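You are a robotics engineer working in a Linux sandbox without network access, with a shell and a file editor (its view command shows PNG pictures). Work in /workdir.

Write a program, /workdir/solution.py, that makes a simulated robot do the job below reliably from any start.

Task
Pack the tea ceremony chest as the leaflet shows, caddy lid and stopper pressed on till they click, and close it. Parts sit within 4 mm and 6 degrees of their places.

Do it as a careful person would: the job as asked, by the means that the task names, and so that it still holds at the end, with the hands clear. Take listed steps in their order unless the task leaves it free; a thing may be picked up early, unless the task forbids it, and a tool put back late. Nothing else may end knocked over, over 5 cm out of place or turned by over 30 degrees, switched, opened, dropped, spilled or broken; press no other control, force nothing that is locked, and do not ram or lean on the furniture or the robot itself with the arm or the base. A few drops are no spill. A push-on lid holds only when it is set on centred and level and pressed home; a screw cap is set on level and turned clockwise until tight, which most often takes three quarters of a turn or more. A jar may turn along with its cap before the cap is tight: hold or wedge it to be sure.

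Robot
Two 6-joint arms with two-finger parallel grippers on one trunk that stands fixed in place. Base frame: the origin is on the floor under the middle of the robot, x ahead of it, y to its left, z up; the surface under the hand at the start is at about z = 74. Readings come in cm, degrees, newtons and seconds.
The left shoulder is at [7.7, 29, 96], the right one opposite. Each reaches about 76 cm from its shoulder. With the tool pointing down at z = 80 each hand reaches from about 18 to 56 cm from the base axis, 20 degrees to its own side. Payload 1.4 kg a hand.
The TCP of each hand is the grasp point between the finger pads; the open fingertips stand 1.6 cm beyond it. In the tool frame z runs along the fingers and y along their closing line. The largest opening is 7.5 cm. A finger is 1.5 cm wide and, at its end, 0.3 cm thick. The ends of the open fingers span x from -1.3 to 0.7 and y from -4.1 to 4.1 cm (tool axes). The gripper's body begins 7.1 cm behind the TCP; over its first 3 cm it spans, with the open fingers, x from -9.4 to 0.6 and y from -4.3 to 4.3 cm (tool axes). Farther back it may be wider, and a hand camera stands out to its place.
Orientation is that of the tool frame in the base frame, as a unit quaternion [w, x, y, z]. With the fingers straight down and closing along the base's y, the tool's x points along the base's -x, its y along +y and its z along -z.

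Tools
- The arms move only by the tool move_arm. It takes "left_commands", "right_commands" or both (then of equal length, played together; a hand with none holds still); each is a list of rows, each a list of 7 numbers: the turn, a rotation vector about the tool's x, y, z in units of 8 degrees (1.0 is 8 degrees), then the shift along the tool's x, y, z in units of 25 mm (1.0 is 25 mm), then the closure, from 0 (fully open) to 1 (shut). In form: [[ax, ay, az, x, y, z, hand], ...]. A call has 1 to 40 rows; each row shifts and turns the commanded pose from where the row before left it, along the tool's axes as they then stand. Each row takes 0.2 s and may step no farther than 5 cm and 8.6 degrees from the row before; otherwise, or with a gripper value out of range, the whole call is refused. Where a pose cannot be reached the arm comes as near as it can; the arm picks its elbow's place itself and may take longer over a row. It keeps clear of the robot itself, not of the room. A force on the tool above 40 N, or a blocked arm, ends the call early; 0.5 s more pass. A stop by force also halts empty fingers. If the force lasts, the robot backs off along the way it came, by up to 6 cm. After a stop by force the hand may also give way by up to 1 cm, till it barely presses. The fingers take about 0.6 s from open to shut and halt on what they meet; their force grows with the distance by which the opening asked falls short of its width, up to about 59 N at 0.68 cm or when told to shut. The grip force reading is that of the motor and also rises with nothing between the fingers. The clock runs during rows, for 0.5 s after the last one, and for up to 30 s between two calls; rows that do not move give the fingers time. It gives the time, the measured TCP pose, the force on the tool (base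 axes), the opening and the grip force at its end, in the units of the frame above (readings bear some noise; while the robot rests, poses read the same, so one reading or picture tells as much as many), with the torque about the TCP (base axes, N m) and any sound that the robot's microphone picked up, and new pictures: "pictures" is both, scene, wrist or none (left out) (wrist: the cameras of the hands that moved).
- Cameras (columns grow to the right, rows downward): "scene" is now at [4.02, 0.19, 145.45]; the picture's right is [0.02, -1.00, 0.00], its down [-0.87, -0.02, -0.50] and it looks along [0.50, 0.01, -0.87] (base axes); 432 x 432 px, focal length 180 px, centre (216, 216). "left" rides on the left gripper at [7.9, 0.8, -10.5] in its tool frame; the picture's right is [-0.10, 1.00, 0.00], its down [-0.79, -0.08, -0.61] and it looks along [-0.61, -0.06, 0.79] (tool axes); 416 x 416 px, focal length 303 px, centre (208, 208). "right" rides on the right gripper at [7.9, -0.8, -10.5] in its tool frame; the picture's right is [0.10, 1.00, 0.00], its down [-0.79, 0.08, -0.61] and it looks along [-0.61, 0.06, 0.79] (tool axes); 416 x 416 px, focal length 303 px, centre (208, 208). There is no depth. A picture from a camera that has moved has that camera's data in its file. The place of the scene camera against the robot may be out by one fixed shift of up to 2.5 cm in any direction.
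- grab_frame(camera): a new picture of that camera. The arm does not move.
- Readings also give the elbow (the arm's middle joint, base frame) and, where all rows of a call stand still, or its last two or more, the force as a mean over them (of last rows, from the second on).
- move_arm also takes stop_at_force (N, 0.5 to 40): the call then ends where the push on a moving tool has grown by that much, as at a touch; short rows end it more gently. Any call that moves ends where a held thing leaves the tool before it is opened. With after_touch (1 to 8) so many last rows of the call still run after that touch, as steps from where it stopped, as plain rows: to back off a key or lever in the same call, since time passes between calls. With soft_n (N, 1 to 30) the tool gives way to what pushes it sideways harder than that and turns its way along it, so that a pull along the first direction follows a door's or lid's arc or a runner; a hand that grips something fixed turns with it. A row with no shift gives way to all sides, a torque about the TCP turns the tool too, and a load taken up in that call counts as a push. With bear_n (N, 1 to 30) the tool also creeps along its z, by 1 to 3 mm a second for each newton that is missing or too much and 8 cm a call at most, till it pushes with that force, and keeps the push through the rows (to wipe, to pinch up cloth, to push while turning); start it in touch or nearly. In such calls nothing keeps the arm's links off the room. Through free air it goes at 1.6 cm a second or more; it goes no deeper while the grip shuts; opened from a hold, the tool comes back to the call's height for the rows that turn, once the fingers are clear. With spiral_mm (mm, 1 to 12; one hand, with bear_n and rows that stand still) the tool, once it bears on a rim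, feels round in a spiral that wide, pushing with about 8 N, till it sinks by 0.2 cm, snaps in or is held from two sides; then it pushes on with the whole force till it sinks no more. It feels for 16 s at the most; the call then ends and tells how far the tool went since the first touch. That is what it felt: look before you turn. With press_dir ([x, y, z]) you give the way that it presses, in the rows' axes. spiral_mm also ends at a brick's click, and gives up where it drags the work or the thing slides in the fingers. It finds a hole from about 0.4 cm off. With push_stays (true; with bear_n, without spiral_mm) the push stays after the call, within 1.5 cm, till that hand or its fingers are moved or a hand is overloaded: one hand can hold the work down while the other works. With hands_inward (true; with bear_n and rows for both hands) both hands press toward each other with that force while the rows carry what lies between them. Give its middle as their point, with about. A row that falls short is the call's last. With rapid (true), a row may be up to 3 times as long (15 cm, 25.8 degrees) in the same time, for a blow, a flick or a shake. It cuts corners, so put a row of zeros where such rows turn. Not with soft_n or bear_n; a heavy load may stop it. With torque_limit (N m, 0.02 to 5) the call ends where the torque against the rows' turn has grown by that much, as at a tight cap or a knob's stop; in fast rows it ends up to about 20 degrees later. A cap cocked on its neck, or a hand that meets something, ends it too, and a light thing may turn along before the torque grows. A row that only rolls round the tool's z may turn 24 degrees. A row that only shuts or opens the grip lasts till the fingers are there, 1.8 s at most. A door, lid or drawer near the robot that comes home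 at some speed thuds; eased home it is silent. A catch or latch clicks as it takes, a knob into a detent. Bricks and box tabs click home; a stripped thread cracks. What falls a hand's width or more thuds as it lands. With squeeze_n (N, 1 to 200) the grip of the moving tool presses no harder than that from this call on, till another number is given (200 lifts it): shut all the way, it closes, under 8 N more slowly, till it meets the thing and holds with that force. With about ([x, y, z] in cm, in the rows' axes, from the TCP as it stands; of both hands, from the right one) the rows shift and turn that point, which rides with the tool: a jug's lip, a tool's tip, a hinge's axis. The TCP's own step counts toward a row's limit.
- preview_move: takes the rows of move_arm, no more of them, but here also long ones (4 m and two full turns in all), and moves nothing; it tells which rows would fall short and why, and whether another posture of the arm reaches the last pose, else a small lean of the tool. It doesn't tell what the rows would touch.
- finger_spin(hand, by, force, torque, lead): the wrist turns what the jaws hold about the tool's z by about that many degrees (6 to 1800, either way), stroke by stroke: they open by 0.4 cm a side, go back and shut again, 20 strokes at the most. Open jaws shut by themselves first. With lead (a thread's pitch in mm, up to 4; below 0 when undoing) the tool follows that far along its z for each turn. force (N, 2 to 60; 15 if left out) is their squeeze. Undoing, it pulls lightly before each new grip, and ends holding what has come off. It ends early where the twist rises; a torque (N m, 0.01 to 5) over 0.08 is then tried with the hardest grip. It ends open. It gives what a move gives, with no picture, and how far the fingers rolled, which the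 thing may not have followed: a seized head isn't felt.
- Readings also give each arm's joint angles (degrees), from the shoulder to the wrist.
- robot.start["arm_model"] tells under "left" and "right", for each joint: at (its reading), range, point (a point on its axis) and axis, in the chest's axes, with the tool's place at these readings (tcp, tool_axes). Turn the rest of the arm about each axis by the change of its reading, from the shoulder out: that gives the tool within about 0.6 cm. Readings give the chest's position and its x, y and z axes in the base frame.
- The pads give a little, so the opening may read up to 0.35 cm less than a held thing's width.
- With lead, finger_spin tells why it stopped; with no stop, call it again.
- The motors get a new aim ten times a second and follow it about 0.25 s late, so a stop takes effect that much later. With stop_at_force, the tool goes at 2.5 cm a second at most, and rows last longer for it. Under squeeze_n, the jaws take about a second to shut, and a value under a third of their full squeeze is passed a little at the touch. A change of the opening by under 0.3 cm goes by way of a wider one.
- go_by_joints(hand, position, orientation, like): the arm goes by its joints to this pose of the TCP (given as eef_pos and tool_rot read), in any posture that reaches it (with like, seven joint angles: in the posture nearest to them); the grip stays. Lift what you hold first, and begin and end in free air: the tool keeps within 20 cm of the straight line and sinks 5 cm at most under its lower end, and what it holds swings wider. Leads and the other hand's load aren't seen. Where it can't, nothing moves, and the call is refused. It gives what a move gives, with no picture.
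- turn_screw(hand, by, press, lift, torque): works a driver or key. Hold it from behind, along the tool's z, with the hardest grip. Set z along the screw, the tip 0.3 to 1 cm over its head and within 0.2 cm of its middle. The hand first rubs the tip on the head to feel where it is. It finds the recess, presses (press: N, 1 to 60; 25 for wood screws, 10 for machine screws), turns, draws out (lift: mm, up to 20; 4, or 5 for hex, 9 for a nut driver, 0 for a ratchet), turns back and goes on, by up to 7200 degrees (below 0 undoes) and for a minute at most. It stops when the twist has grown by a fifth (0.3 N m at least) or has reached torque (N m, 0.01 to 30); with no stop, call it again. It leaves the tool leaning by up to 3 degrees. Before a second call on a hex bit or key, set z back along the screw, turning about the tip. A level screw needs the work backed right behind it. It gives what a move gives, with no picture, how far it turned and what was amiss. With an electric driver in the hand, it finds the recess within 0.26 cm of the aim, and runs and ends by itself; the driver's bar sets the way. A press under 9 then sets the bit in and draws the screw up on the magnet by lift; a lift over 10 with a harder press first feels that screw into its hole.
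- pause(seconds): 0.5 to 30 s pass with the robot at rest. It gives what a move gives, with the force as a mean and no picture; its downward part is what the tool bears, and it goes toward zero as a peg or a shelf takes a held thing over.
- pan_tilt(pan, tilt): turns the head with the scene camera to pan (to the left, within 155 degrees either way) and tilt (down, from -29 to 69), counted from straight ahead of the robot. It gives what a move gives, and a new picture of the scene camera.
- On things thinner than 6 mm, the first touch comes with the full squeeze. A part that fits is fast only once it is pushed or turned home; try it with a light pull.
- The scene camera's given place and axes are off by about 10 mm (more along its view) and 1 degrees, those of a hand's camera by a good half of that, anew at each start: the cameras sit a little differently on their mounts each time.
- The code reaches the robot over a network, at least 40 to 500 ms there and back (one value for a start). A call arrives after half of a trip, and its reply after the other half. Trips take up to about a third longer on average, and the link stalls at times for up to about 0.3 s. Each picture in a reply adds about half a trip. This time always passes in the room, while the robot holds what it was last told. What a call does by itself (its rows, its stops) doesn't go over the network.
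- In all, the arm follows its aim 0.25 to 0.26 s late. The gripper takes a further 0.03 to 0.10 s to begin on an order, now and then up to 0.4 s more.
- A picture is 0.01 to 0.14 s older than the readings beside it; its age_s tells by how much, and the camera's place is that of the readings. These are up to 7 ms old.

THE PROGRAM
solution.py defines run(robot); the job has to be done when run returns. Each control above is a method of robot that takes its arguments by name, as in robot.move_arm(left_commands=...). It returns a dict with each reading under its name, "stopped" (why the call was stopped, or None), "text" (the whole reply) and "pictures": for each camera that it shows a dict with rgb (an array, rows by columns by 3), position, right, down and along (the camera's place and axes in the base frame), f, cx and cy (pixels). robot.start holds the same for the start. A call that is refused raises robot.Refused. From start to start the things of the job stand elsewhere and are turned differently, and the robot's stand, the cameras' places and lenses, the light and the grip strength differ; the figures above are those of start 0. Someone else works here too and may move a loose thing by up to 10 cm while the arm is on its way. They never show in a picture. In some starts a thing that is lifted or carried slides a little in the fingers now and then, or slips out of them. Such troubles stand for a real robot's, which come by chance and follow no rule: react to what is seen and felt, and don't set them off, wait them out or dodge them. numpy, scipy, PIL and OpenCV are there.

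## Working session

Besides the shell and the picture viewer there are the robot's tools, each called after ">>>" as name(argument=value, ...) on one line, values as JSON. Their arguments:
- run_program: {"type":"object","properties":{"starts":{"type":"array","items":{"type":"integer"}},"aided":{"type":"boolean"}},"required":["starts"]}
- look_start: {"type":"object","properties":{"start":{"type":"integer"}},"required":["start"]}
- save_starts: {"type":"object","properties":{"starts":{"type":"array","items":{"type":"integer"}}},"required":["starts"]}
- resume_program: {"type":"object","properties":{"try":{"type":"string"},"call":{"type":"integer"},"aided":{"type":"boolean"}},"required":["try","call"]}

Start 0 reads:
clock: 0.0
left_eef_pos: [29.78, 14.03, 99.23]
left_tool_rot: [-0.011, 0.003, 1.0, 0.003]
left_wrist_force: [0.3, -0.1, -1.0]
left_moment: [0.04, 0.0, -0.01]
left_grip_width: 7.5
left_finger_force: 0.1
left_joint angles: [29.4, 12.6, 0.0, 87.9, 80.8, 89.6, 29.0]
left_elbow: [12.82, 26.22, 121.8]
right_eef_pos: [29.55, -15.47, 99.09]
right_tool_rot: [0.001, 0.0, 1.0, 0.005]
right_wrist_force: [-0.3, 0.1, -0.9]
right_moment: [0.03, -0.01, -0.03]
right_grip_width: 7.5
right_finger_force: 0.0
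right_joint angles: [27.2, 9.0, 0.0, 92.4, 78.2, 89.5, 27.2]
right_elbow: [11.48, -27.18, 122.1]
chest position: [0.03, -0.0, 96.0]
chest axes: [[1.0, 0.0, 0.0], [0.0, 1.0, 0.0], [0.0, 0.0, 1.0]]
head pan, tilt: [1.3, 60.3]
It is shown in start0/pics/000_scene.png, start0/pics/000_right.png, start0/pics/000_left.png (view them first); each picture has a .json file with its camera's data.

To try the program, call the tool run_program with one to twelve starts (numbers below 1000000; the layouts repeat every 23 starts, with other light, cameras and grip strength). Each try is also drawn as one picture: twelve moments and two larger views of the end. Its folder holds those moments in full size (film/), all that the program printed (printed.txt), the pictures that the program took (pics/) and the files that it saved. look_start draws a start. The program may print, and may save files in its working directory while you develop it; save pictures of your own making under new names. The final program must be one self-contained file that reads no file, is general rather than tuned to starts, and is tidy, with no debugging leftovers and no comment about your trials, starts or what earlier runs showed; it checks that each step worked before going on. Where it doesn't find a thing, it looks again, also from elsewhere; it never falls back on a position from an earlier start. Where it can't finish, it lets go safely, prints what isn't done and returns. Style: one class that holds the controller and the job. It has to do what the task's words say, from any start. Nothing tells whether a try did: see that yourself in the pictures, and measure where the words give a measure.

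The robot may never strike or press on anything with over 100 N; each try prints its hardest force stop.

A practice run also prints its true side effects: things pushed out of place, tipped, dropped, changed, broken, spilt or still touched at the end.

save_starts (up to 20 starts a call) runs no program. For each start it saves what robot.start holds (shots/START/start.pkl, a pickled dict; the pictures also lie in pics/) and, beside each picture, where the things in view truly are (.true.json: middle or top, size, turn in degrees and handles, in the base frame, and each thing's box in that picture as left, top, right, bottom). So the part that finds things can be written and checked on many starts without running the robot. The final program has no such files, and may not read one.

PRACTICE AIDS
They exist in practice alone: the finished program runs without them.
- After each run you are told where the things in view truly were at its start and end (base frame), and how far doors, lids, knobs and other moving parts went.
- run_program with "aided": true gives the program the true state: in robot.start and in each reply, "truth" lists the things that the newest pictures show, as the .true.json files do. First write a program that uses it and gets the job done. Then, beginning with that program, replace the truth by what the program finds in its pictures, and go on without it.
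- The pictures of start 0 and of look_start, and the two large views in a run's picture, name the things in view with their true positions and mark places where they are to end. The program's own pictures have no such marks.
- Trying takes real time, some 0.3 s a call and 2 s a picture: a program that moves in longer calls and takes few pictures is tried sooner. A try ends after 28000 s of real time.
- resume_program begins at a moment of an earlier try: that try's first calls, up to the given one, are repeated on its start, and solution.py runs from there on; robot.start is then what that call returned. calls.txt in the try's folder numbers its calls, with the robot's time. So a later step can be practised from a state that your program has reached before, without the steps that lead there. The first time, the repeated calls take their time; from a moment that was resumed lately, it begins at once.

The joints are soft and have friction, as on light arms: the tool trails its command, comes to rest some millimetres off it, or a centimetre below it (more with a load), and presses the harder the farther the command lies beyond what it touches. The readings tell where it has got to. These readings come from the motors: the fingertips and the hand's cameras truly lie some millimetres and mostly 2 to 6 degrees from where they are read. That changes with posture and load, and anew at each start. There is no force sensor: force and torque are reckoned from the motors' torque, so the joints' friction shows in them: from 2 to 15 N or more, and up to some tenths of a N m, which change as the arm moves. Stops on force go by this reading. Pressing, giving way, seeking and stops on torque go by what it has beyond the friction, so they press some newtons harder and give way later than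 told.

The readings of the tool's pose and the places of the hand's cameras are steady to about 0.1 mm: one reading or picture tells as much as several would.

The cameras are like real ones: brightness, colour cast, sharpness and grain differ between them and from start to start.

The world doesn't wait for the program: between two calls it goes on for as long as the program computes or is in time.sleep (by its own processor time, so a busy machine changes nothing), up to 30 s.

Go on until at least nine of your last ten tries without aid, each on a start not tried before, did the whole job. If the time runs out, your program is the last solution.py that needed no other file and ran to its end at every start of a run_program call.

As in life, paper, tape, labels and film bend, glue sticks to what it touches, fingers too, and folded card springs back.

```bash
cd /workdir; ls -laR . | head -50; cat start0/pics/*.json; nproc; free -g; python3 -c "import cv2, scipy, numpy; print(cv2.__version__, scipy.__version__, numpy.__version__)"
```

```text
.:
total 16
drwxr-xr-x  4 agent agent 4096 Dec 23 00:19 .
drwxr-xr-x 22 root  root  4096 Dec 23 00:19 ..
drwxr-xr-x  2 agent agent 4096 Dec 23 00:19 pics
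drwxr-xr-x  3 agent agent 4096 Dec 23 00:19 start0

./pics:
total 8
drwxr-xr-x 2 agent agent 4096 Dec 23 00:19 .
drwxr-xr-x 4 agent agent 4096 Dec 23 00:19 ..

./start0:
total 12
drwxr-xr-x 3 agent agent 4096 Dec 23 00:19 .
drwxr-xr-x 4 agent agent 4096 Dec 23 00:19 ..
drwxr-xr-x 2 agent agent 4096 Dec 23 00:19 pics

./start0/pics:
total 868
drwxr-xr-x 2 agent agent   4096 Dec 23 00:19 .
drwxr-xr-x 3 agent agent   4096 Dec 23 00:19 ..
-rw-r--r-- 1 agent agent    195 Jan  1  1970 000_left.json
-rw-r--r-- 1 agent agent 280984 Jan  1  1970 000_left.png
-rw-r--r-- 1 agent agent    193 Jan  1  1970 000_right.json
-rw-r--r-- 1 agent agent 271941 Jan  1  1970 000_right.png
-rw-r--r-- 1 agent agent    193 Jan  1  1970 000_scene.json
-rw-r--r-- 1 agent agent 310242 Jan  1  1970 000_scene.png
{"position": [22.0, 14.85, 109.98], "right": [0.1037, 0.9946, 0.0035], "down": [0.8011, -0.0855, 0.5925], "along": [0.5896, -0.0587, -0.8056], "f": 302.9, "cx": 208.0, "cy": 208.0, "age_s": 0.07}{"position": [21.6, -16.37, 109.53], "right": [-0.0983, 0.9951, 0.011], "down": [0.7868, 0.0709, 0.6131], "along": [0.6093, 0.0689, -0.79], "f": 302.9, "cx": 208.0, "cy": 208.0, "age_s": 0.074}{"position": [4.02, 0.19, 145.45], "right": [0.0222, -0.9998, 0.0], "down": [-0.8681, -0.0193, -0.4959], "along": [0.4958, 0.011, -0.8684], "f": 180.5, "cx": 216.0, "cy": 216.0, "age_s": 0.088}2
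               total        used        free      shared  buff/cache   available
Mem:               3           0           3           0           0           3
Swap:              0           0           0
4.12.0 1.16.1 2.3.5
```

View /workdir/start0/pics/000_scene.png

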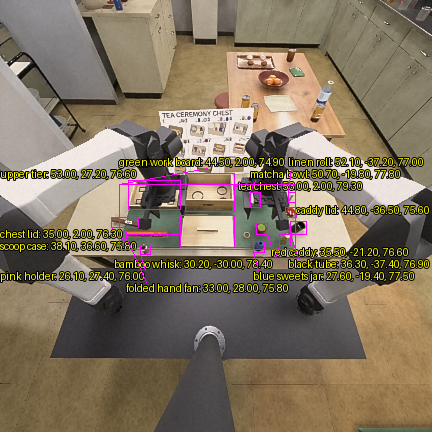

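View /workdir/start0/pics/000_right.png

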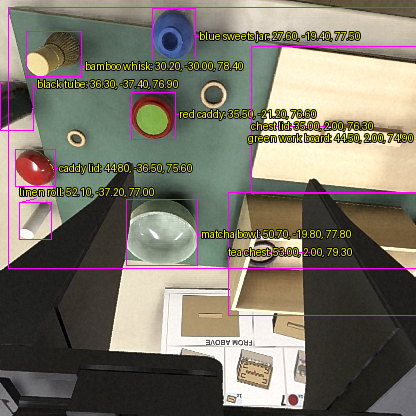

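View /workdir/start0/pics/000_left.png

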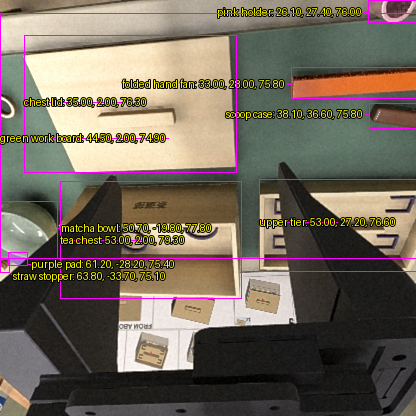

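>>> save_starts(starts=[0,1,2,3,4,5,6,7,8,9,10,11,12,13,14,15,16,17,18,19])

```text
shots/0: start.pkl, pics/000_scene.true.json, pics/000_right.true.json, pics/000_left.true.json
shots/1: start.pkl, pics/000_scene.true.json, pics/000_right.true.json, pics/000_left.true.json
shots/2: start.pkl, pics/000_scene.true.json, pics/000_right.true.json, pics/000_left.true.json
shots/3: start.pkl, pics/000_scene.true.json, pics/000_right.true.json, pics/000_left.true.json
shots/4: start.pkl, pics/000_scene.true.json, pics/000_right.true.json, pics/000_left.true.json
shots/5: start.pkl, pics/000_scene.true.json, pics/000_right.true.json, pics/000_left.true.json
shots/6: start.pkl, pics/000_scene.true.json, pics/000_right.true.json, pics/000_left.true.json
shots/7: start.pkl, pics/000_scene.true.json, pics/000_right.true.json, pics/000_left.true.json
shots/8: start.pkl, pics/000_scene.true.json, pics/000_right.true.json, pics/000_left.true.json
shots/9: start.pkl, pics/000_scene.true.json, pics/000_right.true.json, pics/000_left.true.json
shots/10: start.pkl, pics/000_scene.true.json, pics/000_right.true.json, pics/000_left.true.json
shots/11: start.pkl, pics/000_scene.true.json, pics/000_right.true.json, pics/000_left.true.json
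shots/12: start.pkl, pics/000_scene.true.json, pics/000_right.true.json, pics/000_left.true.json
shots/13: start.pkl, pics/000_scene.true.json, pics/000_right.true.json, pics/000_left.true.json
shots/14: start.pkl, pics/000_scene.true.json, pics/000_right.true.json, pics/000_left.true.json
shots/15: start.pkl, pics/000_scene.true.json, pics/000_right.true.json, pics/000_left.true.json
shots/16: start.pkl, pics/000_scene.true.json, pics/000_right.true.json, pics/000_left.true.json
shots/17: start.pkl, pics/000_scene.true.json, pics/000_right.true.json, pics/000_left.true.json
shots/18: start.pkl, pics/000_scene.true.json, pics/000_right.true.json, pics/000_left.true.json
shots/19: start.pkl, pics/000_scene.true.json, pics/000_right.true.json, pics/000_left.true.json
```

>>> look_start(start=1)

```text
clock: 0.0
left_eef_pos: [30.79, 13.57, 99.1]
left_tool_rot: [0.007, 0.0, 1.0, 0.001]
left_wrist_force: [0.1, 0.7, -0.7]
left_moment: [-0.04, -0.02, 0.0]
left_grip_width: 7.51
left_finger_force: 0.1
left_joint angles: [29.6, 13.2, 0.0, 87.1, 79.0, 90.5, 29.6]
left_elbow: [13.0, 26.01, 121.7]
right_eef_pos: [25.43, -46.93, 102.65]
right_tool_rot: [-0.002, 0.003, 1.0, -0.007]
right_wrist_force: [-0.1, -0.3, -0.6]
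right_moment: [0.01, 0.0, -0.02]
right_grip_width: 7.51
right_finger_force: 0.0
right_joint angles: [-35.0, 5.0, 0.0, 88.9, 85.9, 90.7, -34.7]
right_elbow: [9.48, -32.49, 122.3]
chest position: [-0.02, -0.01, 96.0]
chest axes: [[1.0, 0.0, 0.0], [0.0, 1.0, 0.0], [0.0, 0.0, 1.0]]
head pan, tilt: [-0.1, 63.2]
pictures: runs/002_start1/pics/000_scene.png, runs/002_start1/pics/000_right.png, runs/002_start1/pics/000_left.png
```

```bash
cd /workdir; ls shots/0 shots/0/pics; cat shots/0/pics/000_scene.true.json; echo; cat shots/0/pics/000_left.true.json; echo; python3 -c "
import pickle
d=pickle.load(open('shots/0/start.pkl','rb'))
for k,v in d.items():
    if k=='pictures':
        for c,p in v.items(): print(c,{a:(b if a!='rgb' else b.shape) for a,b in p.items()})
    else: print(k,v)
"
```

```text
shots/0:
pics
start.pkl

shots/0/pics:
000_left.json
000_left.png
000_left.true.json
000_right.json
000_right.png
000_right.true.json
000_scene.json
000_scene.png
000_scene.true.json
{"time_s": 0.0, "things": [{"name": "tea chest", "centre": [53.0, 2.0, 79.3], "size": [22.2, 15.0, 8.6], "yaw": -90.0, "tilt": 0, "foot_top_z": [75.0, 83.6], "box": [185, 173, 234, 211]}, {"name": "matcha bowl", "centre": [50.7, -19.8, 77.8], "size": [9.6, 9.6, 5.6], "yaw": -92.0, "tilt": 0, "foot_top_z": [75.0, 80.6], "box": [250, 192, 260, 207]}, {"name": "purple pad", "centre": [61.2, -28.2, 75.4], "size": [4.2, 4.2, 0.9], "yaw": -44.0, "tilt": 0, "foot_top_z": [75.0, 75.9]}, {"name": "red caddy", "centre": [35.5, -21.2, 76.6], "size": [4.6, 4.6, 3.2], "yaw": -111.0, "tilt": 0, "foot_top_z": [75.0, 78.2], "box": [256, 223, 267, 234]}, {"name": "black tube", "centre": [36.3, -37.4, 76.9], "size": [4.0, 4.0, 5.0], "yaw": 83.0, "tilt": 16, "foot_top_z": [73.9, 79.9], "box": [290, 221, 306, 234]}, {"name":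 "bamboo whisk", "centre": [30.2, -30.0, 78.4], "size": [3.0, 3.0, 6.8], "yaw": -21.0, "tilt": 0, "foot_top_z": [75.0, 81.8], "box": [279, 234, 290, 245]}, {"name": "blue sweets jar", "centre": [27.6, -19.4, 77.5], "size": [3.8, 3.8, 5.0], "yaw": 174.0, "tilt": 0, "foot_top_z": [75.0, 80.0], "box": [253, 241, 264, 252]}, {"name": "pink holder", "centre": [26.1, 27.4, 76.0], "size": [2.6, 2.6, 4.0], "yaw": -70.0, "tilt": 0, "foot_top_z": [74.0, 78.0], "box": [140, 245, 150, 254]}, {"name": "linen roll", "centre": [52.1, -37.2, 77.0], "size": [1.7, 1.7, 6.0], "yaw": 94.0, "tilt": 0, "foot_top_z": [74.0, 80.0], "box": [288, 192, 295, 202]}, {"name": "upper tier", "centre": [53.0, 27.2, 76.6], "size": [22.2, 15.0, 3.2], "yaw": -90.0, "tilt": 0, "foot_top_z": [75.0, 78.2], "box": [128, 180, 180, 209]}, {"name": "scoop case", "centre": [38.1, 36.6, 75.8], "size": [17.0, 1.8, 1.7], "yaw": 78.0, "tilt": 0, "foot_top_z": [75.0, 76.7], "box": [111, 217, 138, 227]}, {"name": "folded hand fan", "centre": [33.0, 28.0, 75.8], "size": [17.0, 1.8, 1.6], "yaw": -90.0, "tilt": 0, "foot_top_z": [75.0, 76.6], "box": [126, 231, 167, 237]}, {"name": "chest lid", "centre": [35.0, 2.0, 76.3], "size": [22.2, 15.0, 2.6], "yaw": -90.0, "tilt": 0, "foot_top_z": [75.0, 77.6], "box": [180, 215, 234, 247]}, {"name": "caddy lid", "centre": [44.8, -36.5, 75.6], "size": [4.7, 4.7, 2.0], "yaw": 123.0, "tilt": 16, "foot_top_z": [73.7, 77.5], "box": [285, 207, 296, 217]}, {"name": "straw stopper", "centre": [63.8, -33.7, 75.1], "size": [1.8, 1.8, 2.2], "yaw": -162.0, "tilt": 0, "foot_top_z": [74.0, 76.2]}, {"name": "green work board", "centre": [44.5, 2.0, 74.9], "size": [74.0, 34.0, 1.8], "yaw": -90.0, "tilt": 0, "foot_top_z": [74.0, 75.8], "box": [119, 184, 295, 249]}]}
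{"time_s": 0.0, "things": [{"name": "tea chest", "centre": [53.0, 2.0, 79.3], "size": [22.2, 15.0, 8.6], "yaw": -90.0, "tilt": 0, "foot_top_z": [75.0, 83.6], "box": [60, 181, 241, 298]}, {"name": "matcha bowl", "centre": [50.7, -19.8, 77.8], "size": [9.6, 9.6, 5.6], "yaw": -92.0, "tilt": 0, "foot_top_z": [75.0, 80.6], "box": [0, 201, 57, 258]}, {"name": "purple pad", "centre": [61.2, -28.2, 75.4], "size": [4.2, 4.2, 0.9], "yaw": -44.0, "tilt": 0, "foot_top_z": [75.0, 75.9], "box": [8, 252, 27, 265]}, {"name": "red caddy", "centre": [35.5, -21.2, 76.6], "size": [4.6, 4.6, 3.2], "yaw": -111.0, "tilt": 0, "foot_top_z": [75.0, 78.2]}, {"name": "black tube", "centre": [36.3, -37.4, 76.9], "size": [4.0, 4.0, 5.0], "yaw": 83.0, "tilt": 16, "foot_top_z": [73.9, 79.9]}, {"name": "bamboo whisk", "centre": [30.2, -30.0, 78.4], "size": [3.0, 3.0, 6.8], "yaw": -21.0, "tilt": 0, "foot_top_z": [75.0, 81.8]}, {"name": "blue sweets jar", "centre": [27.6, -19.4, 77.5], "size": [3.8, 3.8, 5.0], "yaw": 174.0, "tilt": 0, "foot_top_z": [75.0, 80.0]}, {"name": "pink holder", "centre": [26.1, 27.4, 76.0], "size": [2.6, 2.6, 4.0], "yaw": -70.0, "tilt": 0, "foot_top_z": [74.0, 78.0], "box": [368, 0, 416, 22]}, {"name": "linen roll", "centre": [52.1, -37.2, 77.0], "size": [1.7, 1.7, 6.0], "yaw": 94.0, "tilt": 0, "foot_top_z": [74.0, 80.0]}, {"name": "upper tier", "centre": [53.0, 27.2, 76.6], "size": [22.2, 15.0, 3.2], "yaw": -90.0, "tilt": 0, "foot_top_z": [75.0, 78.2], "box": [259, 179, 416, 271]}, {"name": "scoop case", "centre": [38.1, 36.6, 75.8], "size": [17.0, 1.8, 1.7], "yaw": 78.0, "tilt": 0, "foot_top_z": [75.0, 76.7], "box": [369, 103, 416, 128]}, {"name": "folded hand fan", "centre": [33.0, 28.0, 75.8], "size": [17.0, 1.8, 1.6], "yaw": -90.0, "tilt": 0, "foot_top_z": [75.0, 76.6], "box":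 [291, 67, 416, 98]}, {"name": "chest lid", "centre": [35.0, 2.0, 76.3], "size": [22.2, 15.0, 2.6], "yaw": -90.0, "tilt": 0, "foot_top_z": [75.0, 77.6], "box": [24, 35, 236, 172]}, {"name": "caddy lid", "centre": [44.8, -36.5, 75.6], "size": [4.7, 4.7, 2.0], "yaw": 123.0, "tilt": 16, "foot_top_z": [73.7, 77.5]}, {"name": "straw stopper", "centre": [63.8, -33.7, 75.1], "size": [1.8, 1.8, 2.2], "yaw": -162.0, "tilt": 0, "foot_top_z": [74.0, 76.2], "box": [0, 259, 9, 272]}, {"name": "green work board", "centre": [44.5, 2.0, 74.9], "size": [74.0, 34.0, 1.8], "yaw": -90.0, "tilt": 0, "foot_top_z": [74.0, 75.8], "box": [0, 13, 416, 258]}]}
stopped None
text clock: 0.0
left_eef_pos: [29.78, 14.03, 99.23]
left_tool_rot: [-0.011, 0.003, 1.0, 0.003]
left_wrist_force: [0.3, -0.1, -1.0]
left_moment: [0.04, 0.0, -0.01]
left_grip_width: 7.5
left_finger_force: 0.1
left_joint angles: [29.4, 12.6, 0.0, 87.9, 80.8, 89.6, 29.0]
left_elbow: [12.82, 26.22, 121.8]
right_eef_pos: [29.55, -15.47, 99.09]
right_tool_rot: [0.001, 0.0, 1.0, 0.005]
right_wrist_force: [-0.3, 0.1, -0.9]
right_moment: [0.03, -0.01, -0.03]
right_grip_width: 7.5
right_finger_force: 0.0
right_joint angles: [27.2, 9.0, 0.0, 92.4, 78.2, 89.5, 27.2]
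right_elbow: [11.48, -27.18, 122.1]
chest position: [0.03, -0.0, 96.0]
chest axes: [[1.0, 0.0, 0.0], [0.0, 1.0, 0.0], [0.0, 0.0, 1.0]]
head pan, tilt: [1.3, 60.3]
clock 0.0
left_eef_pos [29.78, 14.03, 99.23]
left_tool_rot [-0.011, 0.003, 1.0, 0.003]
left_wrist_force [0.3, -0.1, -1.0]
left_moment [0.04, 0.0, -0.01]
left_grip_width 7.5
left_finger_force 0.1
left_joint angles [29.4, 12.6, 0.0, 87.9, 80.8, 89.6, 29.0]
left_elbow [12.82, 26.22, 121.8]
right_eef_pos [29.55, -15.47, 99.09]
right_tool_rot [0.001, 0.0, 1.0, 0.005]
right_wrist_force [-0.3, 0.1, -0.9]
right_moment [0.03, -0.01, -0.03]
right_grip_width 7.5
right_finger_force 0.0
right_joint angles [27.2, 9.0, 0.0, 92.4, 78.2, 89.5, 27.2]
right_elbow [11.48, -27.18, 122.1]
chest position [0.03, -0.0, 96.0]
chest axes [[1.0, 0.0, 0.0], [0.0, 1.0, 0.0], [0.0, 0.0, 1.0]]
head pan, tilt [1.3, 60.3]
scene {'position': array([  4.02,   0.19, 145.45]), 'right': array([ 0.0222, -0.9998,  0.    ]), 'down': array([-0.8681, -0.0193, -0.4959]), 'along': array([ 0.4958,  0.011 , -0.8684]), 'f': 180.5, 'cx': 216.0, 'cy': 216.0, 'age_s': 0.088, 'rgb': (432, 432, 3)}
right {'position': array([ 21.6 , -16.37, 109.53]), 'right': array([-0.0983,  0.9951,  0.011 ]), 'down': array([0.7868, 0.0709, 0.6131]), 'along': array([ 0.6093,  0.0689, -0.79  ]), 'f': 302.9, 'cx': 208.0, 'cy': 208.0, 'age_s': 0.074, 'rgb': (416, 416, 3)}
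left {'position': array([ 22.  ,  14.85, 109.98]), 'right': array([0.1037, 0.9946, 0.0035]), 'down': array([ 0.8011, -0.0855,  0.5925]), 'along': array([ 0.5896, -0.0587, -0.8056]), 'f': 302.9, 'cx': 208.0, 'cy': 208.0, 'age_s': 0.07, 'rgb': (416, 416, 3)}
arm_model {'left': {'at': [29.43, 12.63, 0.0, 87.94, 80.77, 89.63, 29.03], 'range': [[-148.0, 173.0], [-88.0, 118.0], [0.0, 0.0], [2.0, 175.0], [-88.0, 88.0], [2.0, 178.0], [-118.0, 118.0]], 'point': [[6.0, 30.0, -4.09], [7.74, 29.02, 0.0], [7.74, 29.02, 0.0], [12.77, 26.18, 25.76], [34.7, 13.8, 27.17], [37.99, 11.95, 19.68], [34.47, 13.91, 16.24]], 'axis': [[0.0, 0.0, -1.0], [0.4914, 0.8709, 0.0], [0.0, 0.0, 0.0], [0.4914, 0.8709, 0.0], [0.4914, 0.8709, 0.0], [0.8707, -0.4912, -0.0232], [0.0234, -0.0058, 0.9997]], 'slides': [False, False, False, False, False, False, False], 'tcp': [29.77, 14.02, 3.25], 'tool_axes': [[-0.9997, 0.0069, 0.0234], [0.007, 1.0, 0.0056], [-0.0234, 0.0058, -0.9997]]}, 'right': {'at': [27.19, 9.04, 0.0, 92.38, 78.24, 89.46, 27.19], 'range': [[-148.0, 173.0], [-88.0, 118.0], [0.0, 0.0], [2.0, 175.0], [-88.0, 88.0], [2.0, 178.0], [-118.0, 118.0]], 'point': [[6.0, -30.0, -4.09], [7.78, -29.08, 0.0], [7.78, -29.08, 0.0], [11.47, -27.19, 26.07], [33.89, -15.67, 27.11], [37.44, -13.85, 19.73], [33.93, -15.62, 16.18]], 'axis': [[0.0, 0.0, 1.0], [-0.4569, 0.8895, 0.0], [0.0, 0.0, 0.0], [-0.4569, 0.8895, 0.0], [-0.4569, 0.8895, 0.0], [-0.8895, -0.4569, -0.0061], [0.0012, 0.0111, -0.9999]], 'slides': [False, False, False, False, False, False, False], 'tcp': [29.55, -15.47, 3.07], 'tool_axes': [[-1.0, 0.0001, -0.0012], [0.0001, 0.9999, 0.0111], [0.0012, 0.0111, -0.9999]]}}
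```

>>> save_starts(starts=[20,21,22,23,24,25,26,27,28,29,30,31,32,33,34,35,36,37,38,39])

```text
shots/20: start.pkl, pics/000_scene.true.json, pics/000_right.true.json, pics/000_left.true.json
shots/21: start.pkl, pics/000_scene.true.json, pics/000_right.true.json, pics/000_left.true.json
shots/22: start.pkl, pics/000_scene.true.json, pics/000_right.true.json, pics/000_left.true.json
shots/23: start.pkl, pics/000_scene.true.json, pics/000_right.true.json, pics/000_left.true.json
shots/24: start.pkl, pics/000_scene.true.json, pics/000_right.true.json, pics/000_left.true.json
shots/25: start.pkl, pics/000_scene.true.json, pics/000_right.true.json, pics/000_left.true.json
shots/26: start.pkl, pics/000_scene.true.json, pics/000_right.true.json, pics/000_left.true.json
shots/27: start.pkl, pics/000_scene.true.json, pics/000_right.true.json, pics/000_left.true.json
shots/28: start.pkl, pics/000_scene.true.json, pics/000_right.true.json, pics/000_left.true.json
shots/29: start.pkl, pics/000_scene.true.json, pics/000_right.true.json, pics/000_left.true.json
shots/30: start.pkl, pics/000_scene.true.json, pics/000_right.true.json, pics/000_left.true.json
shots/31: start.pkl, pics/000_scene.true.json, pics/000_right.true.json, pics/000_left.true.json
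shots/32: start.pkl, pics/000_scene.true.json, pics/000_right.true.json, pics/000_left.true.json
shots/33: start.pkl, pics/000_scene.true.json, pics/000_right.true.json, pics/000_left.true.json
shots/34: start.pkl, pics/000_scene.true.json, pics/000_right.true.json, pics/000_left.true.json
shots/35: start.pkl, pics/000_scene.true.json, pics/000_right.true.json, pics/000_left.true.json
shots/36: start.pkl, pics/000_scene.true.json, pics/000_right.true.json, pics/000_left.true.json
shots/37: start.pkl, pics/000_scene.true.json, pics/000_right.true.json, pics/000_left.true.json
shots/38: start.pkl, pics/000_scene.true.json, pics/000_right.true.json, pics/000_left.true.json
shots/39: start.pkl, pics/000_scene.true.json, pics/000_right.true.json, pics/000_left.true.json
```

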